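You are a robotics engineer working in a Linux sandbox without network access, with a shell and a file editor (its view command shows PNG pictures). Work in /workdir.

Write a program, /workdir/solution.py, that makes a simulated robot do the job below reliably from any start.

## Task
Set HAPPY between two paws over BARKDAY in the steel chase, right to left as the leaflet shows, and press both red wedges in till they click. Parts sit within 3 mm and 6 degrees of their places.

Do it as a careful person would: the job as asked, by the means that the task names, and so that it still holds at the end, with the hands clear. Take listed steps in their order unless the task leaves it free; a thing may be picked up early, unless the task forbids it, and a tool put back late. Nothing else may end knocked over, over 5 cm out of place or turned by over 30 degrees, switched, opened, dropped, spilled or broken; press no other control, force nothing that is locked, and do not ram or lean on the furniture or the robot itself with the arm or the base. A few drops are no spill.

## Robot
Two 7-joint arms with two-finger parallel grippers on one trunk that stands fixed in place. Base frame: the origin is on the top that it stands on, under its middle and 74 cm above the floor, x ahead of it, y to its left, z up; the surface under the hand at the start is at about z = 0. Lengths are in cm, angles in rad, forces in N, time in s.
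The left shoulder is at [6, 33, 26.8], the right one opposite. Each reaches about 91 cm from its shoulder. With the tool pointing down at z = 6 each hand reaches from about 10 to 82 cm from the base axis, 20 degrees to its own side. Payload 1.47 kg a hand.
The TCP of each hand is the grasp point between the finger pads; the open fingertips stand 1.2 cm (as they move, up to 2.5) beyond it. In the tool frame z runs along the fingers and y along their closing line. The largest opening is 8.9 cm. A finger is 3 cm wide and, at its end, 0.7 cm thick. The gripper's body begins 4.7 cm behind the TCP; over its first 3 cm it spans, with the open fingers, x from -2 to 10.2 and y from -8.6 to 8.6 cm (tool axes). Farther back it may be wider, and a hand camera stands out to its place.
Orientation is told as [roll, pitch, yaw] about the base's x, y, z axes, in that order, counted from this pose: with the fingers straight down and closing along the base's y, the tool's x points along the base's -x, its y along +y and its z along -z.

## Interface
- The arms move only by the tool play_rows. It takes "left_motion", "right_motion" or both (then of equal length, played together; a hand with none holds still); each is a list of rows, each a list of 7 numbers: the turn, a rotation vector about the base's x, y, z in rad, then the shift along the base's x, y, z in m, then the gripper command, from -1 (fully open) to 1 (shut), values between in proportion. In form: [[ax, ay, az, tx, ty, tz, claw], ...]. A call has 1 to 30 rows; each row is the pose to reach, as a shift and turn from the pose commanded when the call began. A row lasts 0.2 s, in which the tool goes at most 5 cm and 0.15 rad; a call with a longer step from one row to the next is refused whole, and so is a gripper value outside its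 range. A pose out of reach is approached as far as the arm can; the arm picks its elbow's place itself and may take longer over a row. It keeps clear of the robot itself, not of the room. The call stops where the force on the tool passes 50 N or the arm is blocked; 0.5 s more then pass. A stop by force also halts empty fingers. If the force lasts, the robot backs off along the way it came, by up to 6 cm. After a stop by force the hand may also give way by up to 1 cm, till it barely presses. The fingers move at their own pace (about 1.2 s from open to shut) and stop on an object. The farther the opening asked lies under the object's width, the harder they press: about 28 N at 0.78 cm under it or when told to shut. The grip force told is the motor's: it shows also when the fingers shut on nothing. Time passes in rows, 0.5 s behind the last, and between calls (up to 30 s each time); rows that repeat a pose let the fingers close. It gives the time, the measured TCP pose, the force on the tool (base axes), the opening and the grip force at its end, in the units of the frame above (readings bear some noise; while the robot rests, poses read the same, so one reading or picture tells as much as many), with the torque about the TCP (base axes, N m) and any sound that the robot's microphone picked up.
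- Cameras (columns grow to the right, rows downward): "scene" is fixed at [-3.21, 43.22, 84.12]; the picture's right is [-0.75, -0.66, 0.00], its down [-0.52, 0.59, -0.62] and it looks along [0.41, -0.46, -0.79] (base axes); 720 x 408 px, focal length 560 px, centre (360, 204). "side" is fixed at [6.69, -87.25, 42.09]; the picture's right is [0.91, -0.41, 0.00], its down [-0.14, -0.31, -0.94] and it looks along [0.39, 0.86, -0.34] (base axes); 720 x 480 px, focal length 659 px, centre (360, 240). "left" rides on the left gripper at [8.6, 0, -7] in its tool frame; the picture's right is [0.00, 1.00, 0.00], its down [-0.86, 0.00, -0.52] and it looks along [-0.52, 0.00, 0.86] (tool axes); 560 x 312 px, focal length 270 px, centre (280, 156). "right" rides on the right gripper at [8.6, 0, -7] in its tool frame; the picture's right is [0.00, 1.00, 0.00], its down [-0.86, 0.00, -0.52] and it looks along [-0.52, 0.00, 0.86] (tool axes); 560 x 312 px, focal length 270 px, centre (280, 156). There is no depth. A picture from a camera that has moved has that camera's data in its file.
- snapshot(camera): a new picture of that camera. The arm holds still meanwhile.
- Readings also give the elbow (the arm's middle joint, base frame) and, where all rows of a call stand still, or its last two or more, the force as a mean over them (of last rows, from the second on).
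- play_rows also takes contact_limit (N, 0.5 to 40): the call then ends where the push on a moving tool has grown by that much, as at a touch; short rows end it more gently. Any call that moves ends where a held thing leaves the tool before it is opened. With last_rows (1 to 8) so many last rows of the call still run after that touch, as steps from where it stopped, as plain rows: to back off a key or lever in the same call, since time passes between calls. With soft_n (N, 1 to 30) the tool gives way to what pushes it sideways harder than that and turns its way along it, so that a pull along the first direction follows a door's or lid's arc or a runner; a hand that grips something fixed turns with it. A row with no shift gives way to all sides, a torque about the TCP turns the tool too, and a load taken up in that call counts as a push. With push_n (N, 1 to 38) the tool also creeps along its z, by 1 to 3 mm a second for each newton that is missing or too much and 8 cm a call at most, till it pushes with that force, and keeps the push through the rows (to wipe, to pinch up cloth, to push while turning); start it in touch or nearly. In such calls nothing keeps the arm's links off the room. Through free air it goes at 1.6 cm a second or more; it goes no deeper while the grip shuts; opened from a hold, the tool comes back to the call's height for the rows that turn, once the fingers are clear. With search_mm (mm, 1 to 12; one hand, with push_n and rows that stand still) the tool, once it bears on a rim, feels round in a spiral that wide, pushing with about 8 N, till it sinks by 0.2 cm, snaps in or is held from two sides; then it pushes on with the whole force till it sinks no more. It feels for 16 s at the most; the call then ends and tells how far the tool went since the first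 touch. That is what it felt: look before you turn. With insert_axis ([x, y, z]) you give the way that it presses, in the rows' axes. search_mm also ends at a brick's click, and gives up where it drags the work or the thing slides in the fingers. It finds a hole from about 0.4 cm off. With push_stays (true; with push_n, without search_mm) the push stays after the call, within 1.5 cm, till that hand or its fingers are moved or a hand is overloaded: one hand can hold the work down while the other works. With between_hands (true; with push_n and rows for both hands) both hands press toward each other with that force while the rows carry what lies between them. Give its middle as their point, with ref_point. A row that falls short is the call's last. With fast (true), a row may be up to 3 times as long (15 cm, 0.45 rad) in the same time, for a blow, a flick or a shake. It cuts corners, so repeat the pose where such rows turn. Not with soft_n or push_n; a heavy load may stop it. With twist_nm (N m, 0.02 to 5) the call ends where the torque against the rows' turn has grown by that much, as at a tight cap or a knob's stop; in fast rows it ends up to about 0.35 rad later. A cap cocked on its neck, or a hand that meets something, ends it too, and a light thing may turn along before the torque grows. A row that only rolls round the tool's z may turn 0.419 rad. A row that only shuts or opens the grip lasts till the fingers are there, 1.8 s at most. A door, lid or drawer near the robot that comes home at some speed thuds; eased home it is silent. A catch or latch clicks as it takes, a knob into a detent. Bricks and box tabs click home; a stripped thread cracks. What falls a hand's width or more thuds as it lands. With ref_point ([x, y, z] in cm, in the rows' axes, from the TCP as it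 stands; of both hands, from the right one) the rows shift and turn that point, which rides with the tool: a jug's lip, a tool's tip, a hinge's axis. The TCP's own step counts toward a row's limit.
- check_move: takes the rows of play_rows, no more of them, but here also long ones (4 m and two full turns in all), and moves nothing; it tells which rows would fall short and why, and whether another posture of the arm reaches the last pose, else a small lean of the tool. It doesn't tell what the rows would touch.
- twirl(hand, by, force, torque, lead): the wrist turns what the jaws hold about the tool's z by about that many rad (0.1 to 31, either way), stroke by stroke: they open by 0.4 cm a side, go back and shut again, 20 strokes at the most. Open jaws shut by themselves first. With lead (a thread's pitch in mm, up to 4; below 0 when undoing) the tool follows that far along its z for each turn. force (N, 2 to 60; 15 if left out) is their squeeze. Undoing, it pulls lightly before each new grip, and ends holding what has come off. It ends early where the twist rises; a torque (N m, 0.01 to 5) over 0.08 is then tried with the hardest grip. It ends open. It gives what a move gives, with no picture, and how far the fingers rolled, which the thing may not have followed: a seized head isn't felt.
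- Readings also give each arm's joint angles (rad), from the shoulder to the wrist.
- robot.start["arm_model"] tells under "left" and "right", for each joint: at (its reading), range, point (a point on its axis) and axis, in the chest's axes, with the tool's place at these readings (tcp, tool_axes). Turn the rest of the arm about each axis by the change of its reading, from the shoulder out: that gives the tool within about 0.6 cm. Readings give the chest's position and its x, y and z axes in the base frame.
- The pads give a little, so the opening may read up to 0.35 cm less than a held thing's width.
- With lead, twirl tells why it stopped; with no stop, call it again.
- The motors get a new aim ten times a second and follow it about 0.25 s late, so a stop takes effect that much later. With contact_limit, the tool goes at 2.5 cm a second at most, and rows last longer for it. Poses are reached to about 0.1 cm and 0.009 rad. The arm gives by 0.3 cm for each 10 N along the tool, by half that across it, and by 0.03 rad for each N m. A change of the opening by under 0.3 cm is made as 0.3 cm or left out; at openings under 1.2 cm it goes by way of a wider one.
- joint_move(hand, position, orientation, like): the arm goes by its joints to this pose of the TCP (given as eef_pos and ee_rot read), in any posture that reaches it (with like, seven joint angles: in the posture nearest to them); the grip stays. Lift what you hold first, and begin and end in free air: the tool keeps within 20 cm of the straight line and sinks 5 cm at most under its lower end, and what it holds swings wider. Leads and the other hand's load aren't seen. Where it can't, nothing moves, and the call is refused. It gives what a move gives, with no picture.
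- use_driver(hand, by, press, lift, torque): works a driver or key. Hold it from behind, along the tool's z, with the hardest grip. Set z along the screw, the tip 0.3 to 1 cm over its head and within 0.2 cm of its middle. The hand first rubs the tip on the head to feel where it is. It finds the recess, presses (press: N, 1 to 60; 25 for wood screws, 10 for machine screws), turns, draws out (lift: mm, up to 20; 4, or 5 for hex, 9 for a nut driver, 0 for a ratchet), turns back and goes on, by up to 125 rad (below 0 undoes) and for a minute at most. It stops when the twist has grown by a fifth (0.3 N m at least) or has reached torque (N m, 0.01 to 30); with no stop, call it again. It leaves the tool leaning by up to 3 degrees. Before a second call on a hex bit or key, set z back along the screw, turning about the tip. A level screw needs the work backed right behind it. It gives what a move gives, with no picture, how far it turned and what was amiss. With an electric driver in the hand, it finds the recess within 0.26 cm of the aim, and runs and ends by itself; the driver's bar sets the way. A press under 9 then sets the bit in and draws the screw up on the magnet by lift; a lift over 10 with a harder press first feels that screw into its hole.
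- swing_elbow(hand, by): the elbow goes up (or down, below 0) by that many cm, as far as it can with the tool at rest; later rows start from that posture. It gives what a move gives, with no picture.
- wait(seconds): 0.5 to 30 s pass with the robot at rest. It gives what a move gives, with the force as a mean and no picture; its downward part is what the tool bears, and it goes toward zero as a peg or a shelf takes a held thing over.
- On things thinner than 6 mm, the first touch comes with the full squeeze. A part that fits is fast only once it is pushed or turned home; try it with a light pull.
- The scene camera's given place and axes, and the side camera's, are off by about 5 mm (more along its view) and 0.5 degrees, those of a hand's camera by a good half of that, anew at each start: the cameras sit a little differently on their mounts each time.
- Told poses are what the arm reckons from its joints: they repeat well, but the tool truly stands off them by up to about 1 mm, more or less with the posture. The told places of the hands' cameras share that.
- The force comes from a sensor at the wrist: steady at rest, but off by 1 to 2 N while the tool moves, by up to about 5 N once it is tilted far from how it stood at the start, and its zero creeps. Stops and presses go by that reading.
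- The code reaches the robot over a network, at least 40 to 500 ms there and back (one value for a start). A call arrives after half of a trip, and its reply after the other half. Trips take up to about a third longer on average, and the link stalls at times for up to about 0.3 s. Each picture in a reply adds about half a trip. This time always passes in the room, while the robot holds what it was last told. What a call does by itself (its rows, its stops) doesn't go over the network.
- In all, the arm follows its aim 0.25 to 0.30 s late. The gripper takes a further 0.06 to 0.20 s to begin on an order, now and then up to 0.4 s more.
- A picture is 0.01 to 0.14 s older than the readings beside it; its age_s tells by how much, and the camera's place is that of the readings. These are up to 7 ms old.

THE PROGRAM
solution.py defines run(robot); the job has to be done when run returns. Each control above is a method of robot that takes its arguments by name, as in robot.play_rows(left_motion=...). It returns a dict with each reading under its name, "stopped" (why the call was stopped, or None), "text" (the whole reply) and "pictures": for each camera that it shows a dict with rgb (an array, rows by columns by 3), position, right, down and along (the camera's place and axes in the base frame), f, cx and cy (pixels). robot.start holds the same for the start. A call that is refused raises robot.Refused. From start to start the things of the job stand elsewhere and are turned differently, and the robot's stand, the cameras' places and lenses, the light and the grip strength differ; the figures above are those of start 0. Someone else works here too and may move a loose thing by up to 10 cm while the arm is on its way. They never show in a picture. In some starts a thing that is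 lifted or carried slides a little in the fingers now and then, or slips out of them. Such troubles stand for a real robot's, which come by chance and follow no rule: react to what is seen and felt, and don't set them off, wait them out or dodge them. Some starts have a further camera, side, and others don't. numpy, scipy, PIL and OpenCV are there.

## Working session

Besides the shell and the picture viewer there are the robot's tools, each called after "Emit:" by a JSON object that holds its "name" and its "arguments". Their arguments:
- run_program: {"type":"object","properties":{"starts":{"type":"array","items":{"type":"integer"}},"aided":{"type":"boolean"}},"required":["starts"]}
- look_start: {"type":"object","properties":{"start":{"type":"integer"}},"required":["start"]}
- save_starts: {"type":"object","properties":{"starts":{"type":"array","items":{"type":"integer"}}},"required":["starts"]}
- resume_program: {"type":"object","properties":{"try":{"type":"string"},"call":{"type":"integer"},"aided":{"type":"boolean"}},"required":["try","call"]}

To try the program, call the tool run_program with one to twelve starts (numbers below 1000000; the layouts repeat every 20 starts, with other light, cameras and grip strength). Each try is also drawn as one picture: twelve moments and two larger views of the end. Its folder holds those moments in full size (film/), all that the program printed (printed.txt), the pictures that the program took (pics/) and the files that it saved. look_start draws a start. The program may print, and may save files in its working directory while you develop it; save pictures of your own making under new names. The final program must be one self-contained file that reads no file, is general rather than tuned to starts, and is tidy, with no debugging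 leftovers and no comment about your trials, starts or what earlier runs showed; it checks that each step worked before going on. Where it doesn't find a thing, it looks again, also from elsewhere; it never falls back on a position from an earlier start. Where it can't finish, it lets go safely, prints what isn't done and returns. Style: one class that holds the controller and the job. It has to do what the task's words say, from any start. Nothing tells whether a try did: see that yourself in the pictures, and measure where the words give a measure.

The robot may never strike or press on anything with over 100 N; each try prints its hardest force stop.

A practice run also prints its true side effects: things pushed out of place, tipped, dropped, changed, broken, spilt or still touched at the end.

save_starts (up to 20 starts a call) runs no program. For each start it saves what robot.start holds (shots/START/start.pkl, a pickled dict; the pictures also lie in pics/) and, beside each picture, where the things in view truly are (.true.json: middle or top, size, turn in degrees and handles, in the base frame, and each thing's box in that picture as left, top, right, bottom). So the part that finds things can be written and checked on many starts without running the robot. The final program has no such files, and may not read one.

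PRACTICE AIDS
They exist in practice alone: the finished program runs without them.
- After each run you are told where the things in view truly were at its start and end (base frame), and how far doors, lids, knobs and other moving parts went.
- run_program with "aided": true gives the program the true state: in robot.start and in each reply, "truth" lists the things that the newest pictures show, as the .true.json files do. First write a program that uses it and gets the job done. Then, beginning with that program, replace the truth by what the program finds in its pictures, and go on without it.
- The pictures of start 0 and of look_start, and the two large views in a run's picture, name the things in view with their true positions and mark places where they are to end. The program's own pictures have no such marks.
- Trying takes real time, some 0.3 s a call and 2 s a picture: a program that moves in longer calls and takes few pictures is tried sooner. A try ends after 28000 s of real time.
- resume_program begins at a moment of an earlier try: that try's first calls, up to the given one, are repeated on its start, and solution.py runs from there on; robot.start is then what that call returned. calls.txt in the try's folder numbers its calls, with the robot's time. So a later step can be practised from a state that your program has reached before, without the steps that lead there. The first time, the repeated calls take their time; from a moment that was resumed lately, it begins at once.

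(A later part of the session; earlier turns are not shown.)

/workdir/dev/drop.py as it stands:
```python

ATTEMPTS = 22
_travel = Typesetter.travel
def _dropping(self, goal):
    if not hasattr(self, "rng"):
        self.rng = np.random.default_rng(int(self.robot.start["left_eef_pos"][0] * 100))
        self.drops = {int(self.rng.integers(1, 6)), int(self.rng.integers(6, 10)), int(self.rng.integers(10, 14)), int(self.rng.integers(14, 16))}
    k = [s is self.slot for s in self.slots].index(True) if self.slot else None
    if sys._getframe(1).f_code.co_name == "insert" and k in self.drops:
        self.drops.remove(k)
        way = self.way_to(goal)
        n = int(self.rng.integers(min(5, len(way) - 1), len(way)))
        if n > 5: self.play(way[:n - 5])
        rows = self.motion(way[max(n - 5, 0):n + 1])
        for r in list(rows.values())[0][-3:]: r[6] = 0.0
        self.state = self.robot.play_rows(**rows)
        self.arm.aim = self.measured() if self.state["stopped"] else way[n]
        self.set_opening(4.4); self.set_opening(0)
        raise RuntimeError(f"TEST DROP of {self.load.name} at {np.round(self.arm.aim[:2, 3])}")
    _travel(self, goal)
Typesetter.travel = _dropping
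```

```bash
cd /workdir; wc -l dev/main.py dev/dbg.py dev/drop.py; ls runs | tail -30; cat dev/main.py | head -420
```

```text
 1537 dev/main.py
   62 dev/dbg.py
   21 dev/drop.py
 1620 total
018_start24
018_start27
018_start32
018_start33
019_start22
019_start23
019_start24
019_start28
019_start32
019_start33
020_start0
020_start12
020_start13
020_start17
020_start3
020_start5
021_start41
021_start43
021_start44
021_start46
021_start47
021_start48
021_start50
021_start52
021_start53
021_start55
021_start58
021_start59
022_start52
023_start52
"""Sets HAPPY between two paws over BARKDAY in the steel chase and locks both lines.

Lengths are in cm and a pose is a 4 x 4 matrix in the base frame.
Hand frame: at the TCP, z up the wrist, the fingers close along y, the camera is at -x.
Piece frame: in its middle, z out of its face, y toward the head of the letter.
Chase frame: on the mat under its middle, x toward the digits, y toward line 1.
"""
import re
from collections import Counter
from contextlib import suppress
from itertools import islice, product
from types import SimpleNamespace as Record

import cv2
import numpy as np
from scipy.ndimage import gaussian_filter
from scipy.optimize import least_squares
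from scipy.spatial.transform import Rotation

PAW, WEDGE = "paw", "wedge"
LINES = ((PAW, *"HAPPY", PAW), tuple("BARKDAY"))

# Width of each sort, and the outline of its mirrored face in hundredths of a cm.
SORTS = {
    "A": (2.2, "-96,-105 -52,-105 -36,-53 36,-53 52,-105 96,-105 26,105 -26,105; -23,-16 0,58 23,-16"),
    "B": (2.0, "87,105 -25,105 -46,99 -64,86 -74,67 -74,40 -69,24 -54,6 -79,-14 -87,-38 -84,-67 -70,-86"
               " -47,-99 -26,-105 87,-105; -41,-27 -33,-18 -14,-11 45,-11 45,-70 -16,-70 -35,-62 -42,-51;"
               " 44,69 44,24 -14,24 -29,36 -31,54 -21,67"),
    "D": (2.1, "-48,90 -77,62 -90,27 -91,-21 -79,-59 -57,-84 -25,-101 12,-105 94,-105 94,105 3,105 -21,102;"
               " 48,69 48,-69 8,-69 -20,-59 -34,-44 -44,-19 -45,17 -39,41 -27,56 -10,66 6,69"),
    "E": (1.9, "80,105 -76,105 -76,68 35,68 35,20 -66,20 -66,-17 35,-17 35,-68 -80,-68 -80,-105 80,-105"),
    "F": (1.8, "79,105 -77,105 -77,69 33,69 33,6 -74,6 -74,-30 33,-30 33,-105 79,-105"),
    "H": (2.1, "-90,-105 -45,-105 -45,-14 45,-14 45,-105 90,-105 90,105 45,105 45,25 -45,25 -45,105 -90,105"),
    "K": (2.2, "-96,-105 -44,-105 27,-14 51,-30 51,-105 95,-105 95,105 51,105 51,10 -41,105 -88,105 -8,18"),
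    "O": (2.2, "97,0 86,54 50,93 0,105 -50,93 -86,54 -97,0 -86,-54 -50,-93 0,-105 50,-93 86,-54;"
               " 55,0 41,51 0,71 -41,51 -55,0 -41,-51 0,-71 41,-51"),
    "P": (1.9, "-61,92 -77,75 -84,52 -82,16 -69,-9 -55,-22 -36,-31 39,-33 39,-105 84,-105 84,105 -16,105"
               " -41,102; -32,55 -14,67 38,67 38,6 -4,6 -24,11 -36,30"),
    "R": (2.0, "91,105 -30,105 -54,95 -71,81 -83,51 -79,18 -72,4 -61,-7 -44,-20 -90,-105 -43,-105 5,-28"
               " 47,-28 47,-105 91,-105; -31,56 -16,66 46,66 46,12 -14,12 -28,19 -34,31"),
    "W": (2.7, "-121,105 -77,-105 -31,-105 0,35 31,-105 77,-105 121,105 83,105 52,-40 21,105 -21,105"
               " -52,-40 -83,105"),
    "Y": (2.1, "-92,105 -22,-18 -22,-105 22,-105 22,-18 92,105 47,105 0,25 -47,105"),
    PAW: (2.3, "-69,-68 -57,-88 -40,-96 0,-86 40,-96 57,-88 69,-68 67,-52 50,-24 22,3 0,10 -22,3 -50,-24"
               " -67,-52; -97,40 -102,31 -100,7 -84,-14 -66,-17 -56,-5 -58,21 -72,40 -86,45;"
               " 97,40 102,31 100,7 84,-14 66,-17 56,-5 58,21 72,40 86,45;"
               " -39,95 -51,80 -51,56 -39,34 -24,31 -15,37 -7,55 -13,82 -29,96;"
               " 39,95 51,80 51,56 39,34 24,31 15,37 7,55 13,82 29,96"),
    WEDGE: (1.4, "-70,-126 70,-126 70,126 -70,126"),
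}
ALIKE_UPSIDE_DOWN = ("H", "O", WEDGE)
DEPTH, TYPE_HEIGHT, WEDGE_HEIGHT, RELIEF = 2.52, 2.33, 2.1, 0.15
BEVEL = (0.26, 0.7)  # width and height of the cuts at the foot of a wedge
QUARTER_TURNS = np.round(Rotation.create_group("O").as_matrix())

CASE_HALF, CASE_TOP, POCKET_FLOOR = (10.8, 6.0), 3.0, 2.4
CHASE_HALF, CHASE_TOP, CHANNEL_FLOOR = (10.02, 5.82), 1.72, 0.7
CHANNEL_END, CHANNEL_Y = 8.15, (2.4, -2.4)
MARK_X = 9.2
ARROW = "-45,-70 56,-2 -45,66"
DIGITS = ("10,55 -14,54 -40,34 -38,20 -13,29 -13,-38 -40,-40 -40,-57 37,-57 37,-40 13,-38",
          "21,50 9,54 -16,53 -36,37 -37,21 -18,21 -2,35 11,23 8,13 -38,-36 -40,-57 38,-58 38,-38 -6,-34"
          " 25,-4 35,13 35,34")

SIDE = {"left": 1, "right": -1}
FULL_OPENING, FINGERTIP, FINGER_HALF_WIDTH = 8.9, 2.45, 1.5
FINGER = ((0, 0.72), (0.6, 0.72), (1.15, 1.3), (2.5, 1.5), (4, 2.2), (6, 3.1))  # thickness by height over the tip
CAMERA_IN_HAND = np.array([-8.6, 0.0, 7.0])
STIFFNESS = 18.0  # N per cm
GRIP_ABOVE_FOOT = 1.22  # keeps the fingertips just over the chase when a piece stands in it
PLAY = 1.0  # by which the fingers stand wider than the piece that they take or leave
CARRY_HEIGHT = 10.5
PRESS_LIMIT = 42.0  # N
NEAREST = 23.0  # to its column that an upright hand can work at any height
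SPINS = (0, 0.6, -0.6, 1.2, -1.2, 2.0, -2.0, np.pi)
LEANS = (0, 0.2, -0.2, 0.38, -0.38, 0.52, -0.52, 0.8)  # above 0 the camera goes up
REST_SWING = -0.22  # of the third joint: turns a resting arm's shoulder out of the other hand's way
PATIENCE = 9  # setbacks in a row without a gain

# How far a fit may move a pose, in the order of the arguments of frame().
ON_A_LEVEL = (1.0, 1.0, 0, 0.3, 0, 0)
ROUGHLY_LEVEL = (1.0, 1.0, 0.4, 0.3, 0.02, 0.02)

# Rounds of the search for a stray piece, as fit_block() takes them.
COARSE = ((3.5, 500, 0.18), (2.5, 100, 0.14))
FINE = ((1.5, 30, 0.09), (0.7, 10, 0.04))

# The map of the table, in cells of 1 cm: its middle and half its size.
MAP_CENTRE, MAP_HALF = (32.0, 0.0), (42, 80)


def frame(x=0.0, y=0.0, z=0.0, yaw=0.0, pitch=0.0, roll=0.0):
    pose = np.eye(4)
    pose[:3, :3] = Rotation.from_euler("xyz", [roll, pitch, yaw]).as_matrix()
    pose[:3, 3] = x, y, z
    return pose


def apply(pose, points):
    return np.asarray(points) @ pose[:3, :3].T + pose[:3, 3]


def heading(pose):
    return np.arctan2(pose[1, 0] - pose[0, 1], pose[0, 0] + pose[1, 1])


def turn(a, b):
    """The rotation vector that takes pose a to pose b."""
    return Rotation.from_matrix(b[:3, :3] @ a[:3, :3].T).as_rotvec()


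def apart(a, b):
    """Distance and angle between two poses."""
    return np.linalg.norm(b[:3, 3] - a[:3, 3]), np.linalg.norm(turn(a, b))


def wrap(angle):
    return (angle + np.pi) % (2 * np.pi) - np.pi


class Typesetter:
    """Finds the chase and the type, sets the two lines and locks them."""

    def __init__(self, robot):
        self.robot = robot
        self.state = robot.start
        self.arms = {hand: self.arm_model(hand) for hand in SIDE}
        self.hand = "left"
        self.load = None
        self.idle = np.zeros(3)
        self.handled = Record(name=None, pose=frame(*MAP_CENTRE))
        self.tried = Counter()

        self.faces = {name: self.face_model(name) for name in SORTS}
        self.blocks = {name: self.block_model(name) for name in SORTS}
        self.chase_outline = self.chase_model()
        self.random = np.random.default_rng(0)
        self.mounts = {}
        self.overview = []
        self.mat_seen = np.zeros((2 * MAP_HALF[1], 2 * MAP_HALF[0]), bool)
        self.terrain = np.zeros(self.mat_seen.shape)
        self.chase = None
        self.cases = []
        self.stock = []
        self.slots = self.lay_out()

    # ------------------------------------------------------------------ the things

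    @staticmethod
    def half_size(name):
        return np.array([SORTS[name][0], DEPTH, WEDGE_HEIGHT if name == WEDGE else TYPE_HEIGHT]) / 2

    def piece(self, name, pose, score=1.0, upright=True):
        """upright: it stands level and its face has been read."""
        return Record(name=name, half=self.half_size(name), pose=pose, score=score, upright=upright)

    def lay_out(self):
        """The places in the chase, in the order in which the leaflet fills them."""
        letters, wedges = [], []
        for y, names in zip(CHANNEL_Y, LINES):
            edge = CHANNEL_END
            for name in (*names, WEDGE):
                half = self.half_size(name)
                x = (edge - CHANNEL_END) / 2 if name == WEDGE else edge - half[0]
                slot = Record(name=name, half=half, place=frame(x, y, CHANNEL_FLOOR + half[2]), seen=None, locked=False)
                (wedges if name == WEDGE else letters).append(slot)
                edge -= 2 * half[0]
        return letters + wedges

    @staticmethod
    def polygons(text, x=0.0, y=0.0):
        return [np.array([point.split(",") for point in part.split()], float) / 100 + [x, y]
                for part in text.split(";")]

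    @staticmethod
    def rectangle(x, y):
        return [np.array([[-x, -y], [x, -y], [x, y], [-x, y]], float)]

    @staticmethod
    def stencil(polygons, half, scale):
        """The polygons drawn with smooth edges on the grid that flatten() uses."""
        size = np.round(2 * np.array(half) * scale).astype(int)
        fine = np.zeros(size[::-1] * 4, np.uint8)
        cv2.fillPoly(fine, [np.round(p * scale * 4 + size * 2 - 0.5).astype(np.int32) for p in polygons], 255)
        return cv2.resize(fine, tuple(size), interpolation=cv2.INTER_AREA).astype(np.float32) / 255

    @staticmethod
    def outline(polygons, z, layer, wall, step=0.15):
        """Points and outward normals round a shape that is brighter than its ground in a picture layer.

        wall is the height of its sides where they look like its top, else None.
        """
        points, normals = [], []
        for polygon in polygons:
            corners = polygon.astype(np.float32)
            hole = any(cv2.pointPolygonTest(other.astype(np.float32), tuple(map(float, polygon[0])), False) > 0
                       for other in polygons if other is not polygon)
            sign = np.sign(cv2.contourArea(corners, True)) * (-1 if hole else 1)
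            for a, b in zip(polygon, np.roll(polygon, -1, axis=0)):
                length = np.linalg.norm(b - a)
                count = max(1, round(length / step))
                points += [[*(a + (b - a) * (k + 0.5) / count), z] for k in range(count)]
                normals += [[sign * (b - a)[1] / length, -sign * (b - a)[0] / length, 0.0]] * count
        return Record(points=np.array(points), normals=np.array(normals), layer=layer, wall=wall)

    def face_model(self, name):
        polygons, half = self.polygons(SORTS[name][1]), self.half_size(name)
        if name == WEDGE:
            return Record(polygons=polygons, layer="red", window=half[:2] + 0.7,
                          outline=self.outline(polygons, half[2], "rose", None))
        return Record(polygons=polygons, layer="ink", window=half[:2],
                      outline=self.outline(polygons, half[2], "ink", RELIEF))

    def block_model(self, name):
        """The edges of a piece's body: the two ends of each, and the normals of the two sides that meet in it."""
        x, y, z = self.half_size(name)
        if name == WEDGE:
            half = [(x, z), (x, BEVEL[1] - z), (x - BEVEL[0], -z)]
        else:
            half = [(x, z - RELIEF), (x, -z)]
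        ring = np.array([(a, 0, b) for a, b in half] + [(-a, 0, b) for a, b in half[::-1]])
        ahead, caps = np.roll(ring, -1, axis=0), np.array([[0, y, 0], [0, -y, 0]])
        sides = np.cross(ahead - ring, [0, 1, 0])
        edges = [(a + caps[0], a + caps[1], n, m) for a, n, m in zip(ring, sides, np.roll(sides, 1, axis=0))]
        edges += [(a + cap, b + cap, n, cap) for cap in caps for a, b, n in zip(ring, ahead, sides)]
        return Record(ends=np.array(edges)[:, :2], normals=np.array(edges)[:, 2:])

    def chase_model(self):
        """Outlines of the chase: its rim first, then the two arrows and the two digits."""
        rim = self.outline(self.rectangle(*CHASE_HALF), CHASE_TOP, "rose", None, step=0.4)
        arrows = [self.outline(self.polygons(ARROW, -MARK_X, y), CHASE_TOP, "rose", 0) for y in CHANNEL_Y]
        digits = [self.outline(self.polygons(digit, MARK_X, y), CHASE_TOP, "light", 0)
                  for digit, y in zip(DIGITS, CHANNEL_Y)]
        return [rim, *arrows, *digits]

    # ------------------------------------------------------------------ pictures

    def look(self, camera=None):
        camera = camera or self.hand
        return self.develop(camera, self.robot.snapshot(camera=camera)["pictures"][camera])

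    def develop(self, camera, picture):
        """A picture with its camera's pose and its colour layers."""
        told = frame(*picture["position"])
        axes = np.array([picture["right"], picture["down"], picture["along"]]).T
        told[:3, :3] = Rotation.from_matrix(axes).as_matrix()
        red, green, blue = cv2.split(cv2.GaussianBlur(picture["rgb"].astype(np.float32), (0, 0), 0.6))
        rose, total = red + blue - 2 * green, red + green + blue + 20
        rosy, warm = rose / total, (red - blue) / total
        layers = {
            "ink": 0.5 * blue - red,
            "light": green,
            "tone": np.log(red + 25),
            "rose": rose,
            "red": np.clip((rosy - 0.1) / 0.12, 0, 1),
            "mat": (rosy < -0.08) & (warm < 0.08),
            "wood": (np.abs(rosy) < 0.08) & (warm > 0.11),
            "steel": (np.abs(rosy) < 0.08) & (warm < 0.07),
            "speck": np.clip(green / (cv2.GaussianBlur(green, (0, 0), 6) + 10) - 1.1, 0, 0.5) * 2,
        }
        view = Record(told=told, pose=told @ self.mounts.get(camera, np.eye(4)), f=picture["f"],
                      centre=np.array([picture["cx"], picture["cy"]]) - 0.5, rgb=picture["rgb"],
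                      layers={name: layer.astype(np.float32) for name, layer in layers.items()})
        view.layers["open"] = self.open_part(view, camera, red.shape)
        return view

    def open_part(self, view, camera, shape):
        """1 where the picture is not covered by the camera's own fingers, and not at its very rim."""
        free = np.pad(np.ones(np.subtract(shape, 2), np.float32), 1)
        opening = self.state[f"{camera}_opening"]
        tip = FINGERTIP + 0.15 if opening < 7 else 1.5
        for side in (1, -1):
            finger = [[x, side * (opening / 2 + y), z] for x in (-1.7, 1.7)
                      for y, z in ((-0.15, -tip), (1.0, -tip), (-0.15, 5), (3.4, 5))]
            pixels = self.project(view, apply(self.measured(camera), finger))
            cv2.fillConvexPoly(free, cv2.convexHull(np.round(pixels).astype(np.int32)), 0)
        return free

    @staticmethod
    def project(view, points, camera=None):
        camera = view.pose if camera is None else camera
        local = (points - camera[:3, 3]) @ camera[:3, :3]
        return view.f * local[..., :2] / np.maximum(local[..., 2:], 0.01) + view.centre

    @staticmethod
    def sample(layer, pixels):
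        columns, rows = (np.clip(np.round(pixels[..., k]), 0, layer.shape[1 - k] - 1).astype(int) for k in (0, 1))
        return layer[rows, columns]

    def flatten(self, view, plane, half, scale, *layers):
        """Picture layers as they would lie in the x-y plane of a pose, zero where they are not seen."""
        xs, ys = ((np.arange(n) + 0.5 - n / 2) / scale for n in np.round(2 * np.array(half) * scale))
        grid = np.dstack([*np.meshgrid(xs, ys), np.zeros((len(ys), len(xs)))])
        pixels = np.clip(self.project(view, apply(plane, grid)), -9, 9999).astype(np.float32)
        seen = cv2.remap(view.layers["open"], pixels, None, cv2.INTER_NEAREST)
        return [seen * cv2.remap(view.layers[name], pixels, None, cv2.INTER_LINEAR) for name in layers]

    def find_edges(self, view, pose, outline, reach):
        """For the points of an outline that the view can show: where their edge lies in the picture."""
        points, normals = outline.points.copy(), outline.normals @ pose[:3, :3].T
        facing = np.sum((view.pose[:3, 3] - apply(pose, points)) * normals, axis=1) > 0
        points[facing, 2] -= outline.wall or 0
        world = apply(pose, points)
        pixels = self.project(view, world)
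        along = self.project(view, world + 0.05 * np.cross(normals, pose[:3, 2])) - pixels
        along /= np.linalg.norm(along, axis=1, keepdims=True) + 1e-9
        across = along[:, ::-1] * [1, -1]
        across *= np.sign(np.sum((self.project(view, world + 0.05 * normals) - pixels) * across, axis=1))[:, None]

        steps = np.arange(-reach - 1.5, reach + 1.6, 0.5)
        probes = np.clip(pixels[:, None] + steps[:, None] * across[:, None], -9, 9999)
        shown = cv2.remap(view.layers["open"], probes.astype(np.float32), None, cv2.INTER_NEAREST).min(axis=1) > 0
        if outline.wall is None:
            shown &= ~facing
        profile = np.mean([cv2.remap(view.layers[outline.layer], (probes + k * along[:, None]).astype(np.float32),
                                     None, cv2.INTER_CUBIC) for k in (-1.2, -0.4, 0.4, 1.2)], axis=0)
        fall = profile[:, :-2] - profile[:, 2:]
        rows, best = np.arange(len(fall)), fall[:, 1:-1].argmax(axis=1) + 1
        before, peak, after = (fall[rows, best + k] for k in (-1, 0, 1))
        offset = steps[best + 1] + 0.25 * (before - after) / np.minimum(before - 2 * peak + after, -1e-6)
        found = shown & (peak >= np.maximum(before, after)) & (peak > 4)
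        return Record(points=points[found], pixels=(pixels + offset[:, None] * across)[found],
                      across=across[found], shown=int(shown.sum()), hits=int((found & (np.abs(offset) < 1)).sum()))

    def misfit(self, view, pose, edges, camera=None):
        """How far each edge lies from its outline point, in pixels, with strays weighted down."""
        gaps = np.concatenate([np.sum((self.project(view, apply(pose, e.points), camera) - e.pixels) * e.across, 1)
                               for e in edges])
        return gaps / (1 + (gaps / 0.5) ** 2) ** 0.35

    def fit(self, view, pose, outlines, reaches=(3, 2, 1.5), slack=ON_A_LEVEL):
        """Moves a pose till its outlines lie on the picture's edges, within the slack of each way to move."""
        ways = np.diag(slack)[:, np.flatnonzero(slack)]
        start, values = pose, np.zeros(ways.shape[1])
        for reach in reaches:
            edges = [self.find_edges(view, pose, outline, reach) for outline in outlines]
            values = least_squares(lambda v: np.r_[self.misfit(view, start @ frame(*ways @ v), edges), v],
                                   values, max_nfev=20).x
            pose = start @ frame(*ways @ values)
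        return pose, [self.find_edges(view, pose, outline, 2) for outline in outlines]

    # ------------------------------------------------------------------ finding things

    def match(self, views, plane, half, patterns, yaws, scale=3):
        """Best fit of a pattern of layers per map cell: its score and its yaw.

        patterns: (weight of each layer, polygons where they count for it, polygons where against it).
        """
        score = []
        seen = np.maximum(sum(self.flatten(view, plane, half, scale, "open")[0] for view in views), 1)
        maps = [sum(weight * self.flatten(view, plane, half, scale, layer)[0]
                    for view in views for layer, weight in weights.items()) / seen for weights, _, _ in patterns]
        for yaw in yaws:
            spin, total = frame(yaw=yaw)[:2, :2], 0
            for image, (_, inside, outside) in zip(maps, patterns):
                masks = [self.stencil([p @ spin.T for p in part], [14.5] * 2, scale) for part in (inside, outside)]
                kernel = masks[0] / masks[0].sum() - masks[1] / masks[1].sum()
                total = total + cv2.filter2D(image, -1, kernel, borderType=cv2.BORDER_CONSTANT)
            score.append(total)
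        score, best = np.max(score, axis=0), np.argmax(score, axis=0)

        found = []
        for _ in range(3):
            row, column = np.unravel_index(score.argmax(), score.shape)
            x, y = (np.array([column, row]) + 0.5) / scale - half
            pose = plane @ frame(x, y, -plane[2, 3], yaws[best[row, column]])
            found.append(Record(score=float(score[row, column]), pose=pose))
            cv2.circle(score, (int(column), int(row)), 11 * scale, -9, -1)
        return found

    def border(self, half):
        """The strips just inside and just outside a rectangle."""
        inner, edge, outer = (self.rectangle(half[0] + k, half[1] + k) for k in (-1.5, 0, 1.5))
        return inner + edge, edge + outer

    def match_chase(self, views, plane, half):
        def marks(x):
            spots = [self.rectangle(0.5, 0.6)[0] + [x, y] for y in CHANNEL_Y]
            return spots, [self.rectangle(0.5, 1.0)[0] + [x, 0]]

        patterns = [({"steel": 0.5, "mat": -0.5}, *self.border(CHASE_HALF)),
                    ({"red": 0.6}, *marks(-MARK_X)), ({"speck": 0.6}, *marks(MARK_X))]
        level = plane @ frame(z=CHASE_TOP - plane[2, 3])
        return self.match(views, level, half, patterns, np.radians(np.arange(0, 360, 3)))[0]

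    def match_cases(self, views):
        patterns = [({"wood": 1.0}, *self.border(CASE_HALF))]
        found = self.match(views, frame(*MAP_CENTRE, CASE_TOP), MAP_HALF, patterns, np.radians(np.arange(-180, 0, 3)))
        return sorted((case.pose for case in found[:2] if case.score > 0.45), key=lambda pose: -pose[1, 3])

    def fit_chase(self, view, guess, slack=ON_A_LEVEL):
        """The chase's pose if the view shows its rim and a mark near the guess, else None."""
        pose, (rim, *marks) = self.fit(view, guess, self.chase_outline, (6, 4, 2.5, 1.5), slack)
        marked = sum(mark.shown > 15 and mark.hits > 0.6 * mark.shown for mark in marks)
        return pose if marked + (rim.hits > max(20, 0.3 * rim.shown)) > 1 and rim.hits > 10 else None

    def spot_chase(self, view, guess, slack=ON_A_LEVEL):
        """The chase's pose from one view, also if it no longer stands at the guess."""
        pose = self.fit_chase(view, guess, slack)
        if pose is None:
            pose = self.fit_chase(view, self.match_chase([view], guess, (28, 28)).pose, slack)
        return pose

    def stamps(self, view, plane, scale):
        """What each sort looks like on a level from this view: as (name, picture) pairs."""
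        stamps = [(name, self.stencil(face.polygons, face.window, scale)) for name, face in self.faces.items()]
        # A wedge is red all over, so it may show with the wall that faces the camera.
        wedge, eye = self.faces[WEDGE], apply(np.linalg.inv(plane), view.pose[:3, 3])
        corners = np.vstack([wedge.polygons[0], wedge.polygons[0] + 1.3 * eye[:2] / eye[2]])
        hull = cv2.convexHull(corners.astype(np.float32))[:, 0]
        return stamps + [(WEDGE, self.stencil([hull], wedge.window, scale))]

    def read(self, view, plane, half, yaws, scale=12):
        """The pieces that stand face up on a plane, within half of its origin and at one of the yaws."""
        hits = []
        for yaw, wedges in product(yaws, (False, True)):
            height = WEDGE_HEIGHT if wedges else TYPE_HEIGHT - RELIEF / 2
            level = plane @ frame(z=height, yaw=yaw)
            span = np.abs(frame(yaw=yaw)[:2, :2]) @ half + 2.5
            image, seen = self.flatten(view, level, span, scale, "red" if wedges else "ink", "open")
```

```bash
cd /workdir; sed -n 420,800p dev/main.py
```

```text
            image, seen = self.flatten(view, level, span, scale, "red" if wedges else "ink", "open")
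            for name, stamp in self.stamps(view, level, scale):
                if (name == WEDGE) != wedges:
                    continue
                score = cv2.matchTemplate(image, stamp, cv2.TM_CCOEFF_NORMED)
                contrast = cv2.matchTemplate(image, stamp, cv2.TM_CCOEFF) / (stamp.var() * stamp.size)
                shown = cv2.matchTemplate(seen, np.ones_like(stamp), cv2.TM_CCORR) / stamp.size
                score[(contrast < (0.4 if wedges else 12)) | (shown < (0.7 if wedges else 0.97))] = 0
                peaks = (score > 0.62) & (score == cv2.dilate(score, np.ones((scale, scale))))
                for row, column in zip(*np.nonzero(peaks)):
                    x, y = (np.array([column, row]) - (np.array(score.shape[::-1]) - 1) / 2) / scale
                    pose = level @ frame(x, y, self.half_size(name)[2] - height)
                    hits.append(self.piece(name, pose, score[row, column]))
        pieces = []
        for hit in sorted(hits, key=lambda hit: -hit.score):
            if all(apart(hit.pose, piece.pose)[0] > 1.4 for piece in pieces):
                pieces.append(hit)
        for piece in pieces:
            reaches = (5, 3, 1.5) if piece.name == WEDGE else (3, 2, 1.5)
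            piece.pose, (edges,) = self.fit(view, piece.pose, [self.faces[piece.name].outline], reaches)
            piece.fit = edges.hits / max(edges.shown, 1)
        return [piece for piece in pieces if piece.fit + 2 * piece.score > 2.1]

    def spot(self, view, piece, pose, within=1.0):
        """The pose in which the view shows a piece standing near the expected one, or None."""
        found = self.read(view, pose @ frame(z=-piece.half[2]), (within, within), np.radians([-8, -4, 0, 4, 8]), 16)
        found = [other for other in found if apart(other.pose, pose)[0] < within]
        return found[0].pose if found and found[0].name == piece.name else None

    # ------------------------------------------------------------------ finding a piece that lies anyhow

    def haunts(self, views, name, centre, half):
        """Random points in a patch of the table where the middle of a stray piece could be, going by colour."""
        points = self.random.uniform([*np.subtract(centre, half), 0.6], [*np.add(centre, half), 6.5], (200000, 3))
        shown = coloured = np.zeros(len(points))
        for view in views:
            pixels = self.project(view, points)
            colour = cv2.GaussianBlur(view.layers["red" if name == WEDGE else "wood"], (0, 0), 90 / view.pose[2, 3])
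            seen = self.sample(view.layers["open"], pixels)
            shown, coloured = shown + seen, coloured + seen * (self.sample(colour, pixels) > 0.3)
        points = points[coloured > 0.7 * shown]
        return points[self.can_rest(points)]

    def can_rest(self, points):
        """Whether a piece can lie with its middle at each point: on something, and in nothing that is known."""
        pieces = self.gap_to(self.known_pieces(), points)
        cases = self.gap_to(self.case_boxes(), points)
        chase = self.gap_to([(self.chase, (*CHASE_HALF, CHANNEL_FLOOR))], points)
        support = np.min([pieces, cases, chase - TYPE_HEIGHT, points[:, 2]], axis=0)
        return (np.min([pieces, cases + 0.2, chase, points[:, 2]], axis=0) > 0.6) & (support < 1.8)

    @staticmethod
    def edge_field(view):
        """Per pixel a complex number: its size tells how clear an edge is, its angle is twice the edge's."""
        tones = np.log(cv2.GaussianBlur(view.rgb.astype(np.float32), (0, 0), 0.9) + 25)
        run = (cv2.Sobel(tones, -1, 0, 1) - 1j * cv2.Sobel(tones, -1, 1, 0)) / 8
        return (run ** 2).sum(axis=2) / ((np.abs(run) ** 2).sum(axis=2) + 0.035 ** 2) * view.layers["open"]

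    def block_score(self, views, fields, name, middles, axes):
        """For many poses of a piece: the share of its visible edges that the views show."""
        block = self.blocks[name]
        ends = middles[:, None, None] + np.einsum("nij,ekj->neki", axes, block.ends, optimize=True)
        planes = np.sum(block.normals * block.ends[:, :1], axis=2)
        total, length = 0, 100
        for view, field in zip(views, fields):
            eye = np.einsum("ni,nij->nj", view.pose[:3, 3] - middles, axes)
            visible = (np.tensordot(eye, block.normals, (1, 2)) > planes).any(axis=2)
            pixels = self.project(view, ends).astype(np.float32)
            start, step = pixels[:, :, 0], pixels[:, :, 1] - pixels[:, :, 0]
            run = (step[..., 0] - 1j * step[..., 1]) * visible
            for along in (0.2, 0.5, 0.8):
                probe = start + along * step
                shown = run * self.sample(view.layers["open"], probe)
                total += np.sum((self.sample(field, probe) * shown ** 2).real / (np.abs(shown) + 1e-6), axis=1)
                length += np.abs(shown).sum(axis=1)
        return total / length - ~self.can_rest(middles)

    def fit_block(self, views, name, middles, axes, rounds):
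        """Climbs from many poses of a piece to the best one. Returns its score and its pose.

        rounds: (blur of the pictures in pixels, how many poses are kept, size of their steps).
        """
        sharp = [self.edge_field(view) for view in views]
        for blur, keep, step in rounds:
            fields = [gaussian_filter(field, blur) for field in sharp]
            best = np.argsort(-self.block_score(views, fields, name, middles, axes))[:keep]
            middles, axes = middles[best], axes[best]
            for _ in range(6):
                nudges = self.random.normal(0, step, (4000 // len(best), len(best), 6))
                nudges[0] = 0
                spins = Rotation.from_rotvec(0.7 * nudges[..., 3:].reshape(-1, 3)).as_matrix()
                middles, axes = (middles + nudges[..., :3]).reshape(-1, 3), spins @ np.tile(axes, (len(nudges), 1, 1))
                scores = self.block_score(views, fields, name, middles, axes)
                best = scores.reshape(len(nudges), -1).argmax(axis=0) * len(best) + np.arange(len(best))
                middles, axes, scores = middles[best], axes[best], scores[best]
        pose = frame(*middles[scores.argmax()])
        pose[:3, :3] = axes[scores.argmax()]
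        return scores.max(), pose

    def facing_view(self, views, pose):
        """The view that looks most squarely at the top of a piece, or None if none shows it."""
        def squareness(view):
            eye = apply(np.linalg.inv(pose @ frame(z=1.1)), view.pose[:3, 3])
            return eye[2] / np.linalg.norm(eye) * self.flatten(view, pose, (1, 1), 2, "open")[0].min()

        view = max(views, key=squareness)
        return view if squareness(view) > 0.3 else None

    def legibility(self, views, name, pose):
        """How much the top of a piece looks like its face; a top that cannot be seen counts as faintly so."""
        view, face = self.facing_view(views, pose), self.faces[name]
        if view is None:
            return 0.7 - 0.02 * pose[2, 2]
        wide, middle = (self.flatten(view, pose @ frame(z=1.1), half, 12, "tone")[0]
                        for half in (face.window + 0.35, (0.7, 0.7)))
        likeness = cv2.matchTemplate(-wide, self.stencil(face.polygons, face.window, 12), cv2.TM_CCOEFF_NORMED).max()
        return likeness + 2 * np.mean(np.abs(middle - cv2.GaussianBlur(middle, (0, 0), 4)))

    def levelled(self, name, pose):
        """The pose of a piece, made level if it nearly is."""
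        up, pose = np.abs(pose[2, :3]).argmax(), pose.copy()
        height, normal = self.half_size(name)[up], pose[:3, up] * np.sign(pose[2, up])
        on_mat = pose[2, 3] < height + 0.25
        if normal[2] > (0.95 if on_mat else 0.994):
            pose[:3, :3] = Rotation.align_vectors([[0, 0, 1]], [normal])[0].as_matrix() @ pose[:3, :3]
            pose[2, 3] = height if on_mat else pose[2, 3]
        return pose

    def recognise(self, views, name, point):
        """The stray piece that fits the views best near a point, or None."""
        places = self.haunts(views, name, point[:2], (6, 6))
        if not len(places):
            return None
        count = min(80000, 10 * len(places))
        tilts = self.random.uniform(-0.8, 0.8, count) * (self.random.random(count) < 0.7)
        axes = Rotation.from_euler("xz", np.c_[tilts, self.random.uniform(0, 2 * np.pi, count)]).as_matrix()
        axes = axes @ self.random.choice(QUARTER_TURNS, count)
        _, pose = self.fit_block(views, name, self.random.choice(places, count), axes, COARSE + FINE)

        # The body fits nearly as well on any of its sides: the ink, or else a closer fit, tells which it is.
        poses = np.repeat([pose, self.levelled(name, pose)], 24, axis=0)
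        poses[:, :3, :3] = poses[:, :3, :3] @ np.tile(QUARTER_TURNS, (2, 1, 1))
        if name != WEDGE:
            face = max(poses, key=lambda pose: self.legibility(views, name, pose))[:3, 2]
            poses = poses[poses[:, :3, 2] @ face > 0.9]
        score, pose = self.fit_block(views, name, poses[:, :3, 3], poses[:, :3, :3], FINE)
        if score < 0.58:
            return None

        pose = self.levelled(name, pose)
        view, foot = self.facing_view(views, pose), pose @ frame(z=-self.half_size(name)[2])
        if view and pose[2, 2] > 0.999:
            for piece in self.read(view, foot, (0.3, 0.3), np.arange(4) * np.pi / 2):
                if apart(piece.pose, pose)[0] < 0.7:
                    return piece
        return self.piece(name, pose, score, upright=False)

    # ------------------------------------------------------------------ the arms

    def arm_model(self, hand):
        model, chest = self.robot.start["arm_model"][hand], self.robot.start["chest position"]
        tool = frame(*np.add(model["tcp"], chest))
        tool[:3, :3] = np.array(model["tool_axes"]).T * [-1, 1, -1]
        points, axes = np.add(model["point"], chest), np.array(model["axis"])
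        return Record(points=points, axes=axes / np.linalg.norm(axes, axis=1, keepdims=True), tool=tool,
                      angles=np.array(model["at"]), limits=np.array(model["range"]), column=points[0, :2],
                      aim=self.measured(hand), opening=FULL_OPENING)

    def measured(self, hand=None):
        hand = hand or self.hand
        return frame(*self.state[f"{hand}_eef_pos"], *self.state[f"{hand}_ee_rot"][::-1])

    @property
    def arm(self):
        return self.arms[self.hand]

    @property
    def force(self):
        return np.array(self.state[f"{self.hand}_ft_force"])

    @property
    def push(self):
        """The force on the working hand, less what its sensor read in free air."""
        return self.force - self.idle

    @property
    def opening(self):
        return self.state[f"{self.hand}_opening"]

    def polar(self, hand, pose):
        """A hand's pose round its column: radius, bearing, height, twist from facing the column, and lean."""
        x, y = pose[:2, 3] - self.arms[hand].column
        bearing, yaw = np.arctan2(y, x), heading(pose)
        lean = turn(np.eye(4), frame(yaw=-yaw) @ pose)
        return np.array([np.hypot(x, y), bearing, pose[2, 3], (yaw - bearing) % (2 * np.pi), *lean])

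    def unpolar(self, hand, values):
        radius, bearing, z, twist = values[:4]
        pose = frame(*self.arms[hand].column, z, bearing) @ frame(radius, yaw=twist)
        pose[:3, :3] = pose[:3, :3] @ Rotation.from_rotvec(values[4:]).as_matrix()
        return pose

    def joints(self, hand, pose, swing=0.0):
        """Joint angles for a pose with the third joint at swing, or None if it is not well within reach."""
        arm = self.arms[hand]
        _, bearing, _, twist = self.polar(hand, pose)[:4]
        angles = np.array([bearing * arm.axes[0, 2], 0, 0, 2.2, 0, 0.9, (twist - np.pi) * arm.axes[6, 2]])
        for _ in range(30):
            link, points, axes = np.eye(4), [], []
            spins = Rotation.from_rotvec(arm.axes * (angles - arm.angles)[:, None]).as_matrix()
            for point, axis, spin in zip(arm.points, arm.axes, spins):
                points.append(apply(link, point))
                axes.append(link[:3, :3] @ axis)
                link[:3, 3] += link[:3, :3] @ (point - spin @ point)
                link[:3, :3] = link[:3, :3] @ spin
            tool = link @ arm.tool
            error = np.r_[(pose[:3, 3] - tool[:3, 3]) / 30, turn(tool, pose), swing - angles[2]]
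            if np.abs(error).max() < 1e-3:
                margins = np.array([0.1, 0.1, 0, 0.05, 0.8, 0.1, 0.15])
                inside = np.all((angles > arm.limits[:, 0] + margins) & (angles < arm.limits[:, 1] - margins))
                bent = angles[3] > 0.9 and angles[5] > 0.08
                return angles if inside and bent and abs(twist - np.pi) < np.pi - 0.22 else None
            jacobian = np.vstack([np.cross(axes, tool[:3, 3] - points).T / 30, np.transpose(axes), np.eye(7)[2]])
            step = np.linalg.solve(jacobian.T @ jacobian + 1e-4 * np.eye(7), jacobian.T @ error)
            angles = angles + step * min(1, 0.4 / np.abs(step).max())
        return None

    def rest_pose(self, hand):
        """High up, and turned outward far enough to leave the whole chase to the other hand."""
        outward = 0.15
        if self.chase is not None:
            x, y = (apply(self.chase, [[k * CHANNEL_END, 0, 0] for k in (1, -1)])[:, :2] - self.arms[hand].column).T
            outward = np.clip(0.8 + np.max(SIDE[hand] * np.arctan2(y, x)), outward, 0.9)
        return self.unpolar(hand, [25, outward * SIDE[hand], 34, np.pi, 0, 0, 0])

    # ------------------------------------------------------------------ room to move

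    @staticmethod
    def hand_points(opening):
        """Points on the skin of a hand, in its own frame."""
        fingers = [(x, side * (opening / 2 + y), rise - FINGERTIP) for x in np.linspace(-1.5, 1.5, 5)
                   for side in (1, -1) for rise, thickness in FINGER for y in (0, thickness)]
        body = product((-2.2, 2.2), (-opening / 2 - 4.2, 0, opening / 2 + 4.2), (4.7, 8))
        housing = product((-2.5, 2.5), (-6, 6), (11, 14))
        camera = product((-10.2, -7), (-2.2, 2.2), (4.7, 8))
        wrist = [(5 * np.cos(a), 5 * np.sin(a), z) for a in np.arange(8) * np.pi / 4 for z in (9, 14, 20, 26)]
        return np.array([*fingers, *body, *housing, *camera, *wrist])

    def case_boxes(self):
        return [(case, (*CASE_HALF, CASE_TOP)) for case in self.cases]

    def known_pieces(self, but=None):
        boxes = [(piece.pose, piece.half) for piece in self.others(but)]
        return boxes + [(self.chase @ slot.seen, slot.half) for slot in self.slots if slot.seen is not None]

    def fixtures(self):
        """The robot's post, the cases and the chase as boxes: pose of the middle and half size."""
        boxes = [(frame(z=11.5), (10.3, 3.5, 2.8)), (frame(z=20), (5, 5, 20)), *self.case_boxes()]
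        return boxes if self.chase is None else [*boxes, (self.chase, (*CHASE_HALF, CHASE_TOP))]

    def solids(self, but=None):
        return self.fixtures() + self.known_pieces(but)

    @staticmethod
    def cells(points):
        """Row and column of the map under each point."""
        index = np.clip(points[:, :2] - MAP_CENTRE + MAP_HALF, 0, 2 * np.array(MAP_HALF) - 1).astype(int)
        return index[:, 1], index[:, 0]

    @staticmethod
    def gap_to(boxes, points):
        """Distance of each point from the nearest box, below zero inside one."""
        gaps = np.full(len(points), np.inf)
        for pose, half in boxes:
            out = np.abs((points - pose[:3, 3]) @ pose[:3, :3]) - half
            gaps = np.minimum(gaps, np.linalg.norm(np.maximum(out, 0), axis=1) + np.minimum(out.max(axis=1), 0))
        return gaps

    def clearance(self, hand, poses, opening, but=None):
        """The least gap between the hand, at any of these poses, and everything else."""
        skin = self.hand_points(opening)
        points = np.vstack([apply(pose, skin) for pose in poses])
        gaps = [self.gap_to(self.solids(but), points), points[:, 2] - self.terrain[self.cells(points)]]
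        high = points[:, 2] > 18
        for name, arm in self.arms.items():
            gaps.append(np.linalg.norm(points[:, :2] - arm.column, axis=1) - np.where(high, 9.5, 7.5))
            if name != hand:
                rest = self.rest_pose(name)
                across = self.polar(name, rest)[1] - SIDE[name] * (np.pi / 2 - REST_SWING)
                shoulder = arm.column + 6.5 * np.array([np.cos(across), np.sin(across)])
                gaps.append(np.linalg.norm(points[high, :2] - shoulder, axis=1) - 5.5)
                gaps.append(np.linalg.norm(points - apply(rest, [0, 0, 10]), axis=1) - 12)
        return np.concatenate(gaps).min()

    def possible(self, hand, poses, opening, but=None, margin=0.05):
        return (self.clearance(hand, poses, opening, but) > margin
                and all(self.joints(hand, pose) is not None for pose in poses))

    def map_table(self, views):
        """Notes where the mat is bare, and bounds the height of whatever else stands on it.

        Unknown things count as steep heaps; beyond the chase they rise on and on, as the leaflet and the wall do.
        """
        for view in views:
            self.mat_seen |= self.flatten(view, frame(*MAP_CENTRE), MAP_HALF, 1, "mat")[0] > 0.5
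        rows, columns = np.indices(self.mat_seen.shape)
        ground = np.dstack([columns, rows, 0 * rows]) + np.r_[np.subtract(MAP_CENTRE, MAP_HALF) + 0.5, 0]
        near_known = self.gap_to(self.fixtures(), ground.reshape(-1, 3)).reshape(rows.shape) < 2.5
        unknown = cv2.morphologyEx(np.uint8(~(self.mat_seen | near_known)), cv2.MORPH_OPEN, np.ones((5, 5)))
        heaps = np.clip(cv2.distanceTransform(unknown, cv2.DIST_L2, 5) - 1, 0, 7)
        beyond = (unknown > 0) & (ground[..., 0] > self.chase[0, 3] + 5)
        depth = columns - np.maximum.accumulate(np.where(beyond, 0, columns), axis=1)
        depth = cv2.dilate(np.float32(depth), np.ones((5, 1)))
        self.terrain = 1.75 * np.maximum(heaps, np.where(depth > 1, depth + 0.7, 0))

    # ------------------------------------------------------------------ moving

    def motion(self, poses):
        """The rows that take the working hand through the poses, their turns counted on beyond half a turn."""
        rows, spin = [], np.zeros(3)
        for pose in poses:
            short = turn(self.arm.aim, pose)
            spins = short + np.outer([0, -2 * np.pi, 2 * np.pi], short / max(np.linalg.norm(short), 1e-9))
            spin = spins[np.linalg.norm(spins - spin, axis=1).argmin()]
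            rows.append([*spin, *(pose - self.arm.aim)[:3, 3] / 100, 1 - 2 * self.arm.opening / FULL_OPENING])
        return {f"{self.hand}_motion": np.array(rows).tolist()}

    def play(self, poses, **guards):
        """Moves the working hand through the poses. Returns False where a touch ended the move."""
        arm = self.arm
        for first in range(0, len(poses), 25):
            start, part = arm.aim, poses[first:first + 25]
            self.state = self.robot.play_rows(**self.motion(part), **guards)
            self.listen()
            now, stopped = self.measured(), self.state["stopped"]
            distance, angle = apart(now, part[-1])
            arm.aim = part[-1]
            if stopped and "row's line" in stopped:
                way = part[-1][:3, 3] - start[:3, 3]
                arm.aim = frame(*way * (way @ (now[:3, 3] - start[:3, 3])) / max(way @ way, 1e-9)) @ start
                return False
            if "search_mm" in guards:
                arm.aim = now
            elif stopped or distance > 1.8 + np.linalg.norm(self.force) / 10 or angle > 0.1:
                arm.aim = now
                raise RuntimeError(stopped or "the arm fell short")
        return True

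    def listen(self):
        """A wedge snaps as it locks and pops as it comes loose; it is the one that the hand is at."""
        for sound in re.findall("snap|pop", self.state["text"]) if self.chase is not None else ():
            wedge = min(self.slots[-2:], key=lambda slot: apart(self.chase @ slot.place, self.measured())[0])
            wedge.locked = sound == "snap"

    def straight(self, goal, step=2.5, **guards):
        start = self.arm.aim
        distance, angle = apart(start, goal)
        count = int(max(1, np.ceil(distance / step), np.ceil(angle / 0.11)))
        poses = [frame(*start[:3, 3] + (goal - start)[:3, 3] * k / count) for k in range(1, count + 1)]
        for k, pose in enumerate(poses, 1):
            pose[:3, :3] = Rotation.from_rotvec(turn(start, goal) * k / count).as_matrix() @ start[:3, :3]
        return self.play([*poses, goal], **guards)

    def shift(self, offset, **options):
        return self.straight(frame(*offset) @ self.arm.aim, **options)

    def rise(self, height=CARRY_HEIGHT):
        if self.arm.aim[2, 3] < height - 0.1:
            self.shift([0, 0, height - self.arm.aim[2, 3]], step=1.5)
            self.settle()

    def settle(self):
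        """The aim is only known by reckoning, so it is drawn toward the readings whenever the hand is free."""
        aim, now = self.arm.aim, self.measured()
        distance, angle = apart(aim, now)
        share = 1.0 if distance > 0.2 or angle > 0.02 else 0.3
        self.arm.aim = frame(*aim[:3, 3] + share * (now - aim)[:3, 3])
        self.arm.aim[:3, :3] = Rotation.from_rotvec(share * turn(aim, now)).as_matrix() @ aim[:3, :3]

    def route(self, stops):
        """Poses along straight legs between polar stops, bent round the column, the wrist kept within its turn."""
```

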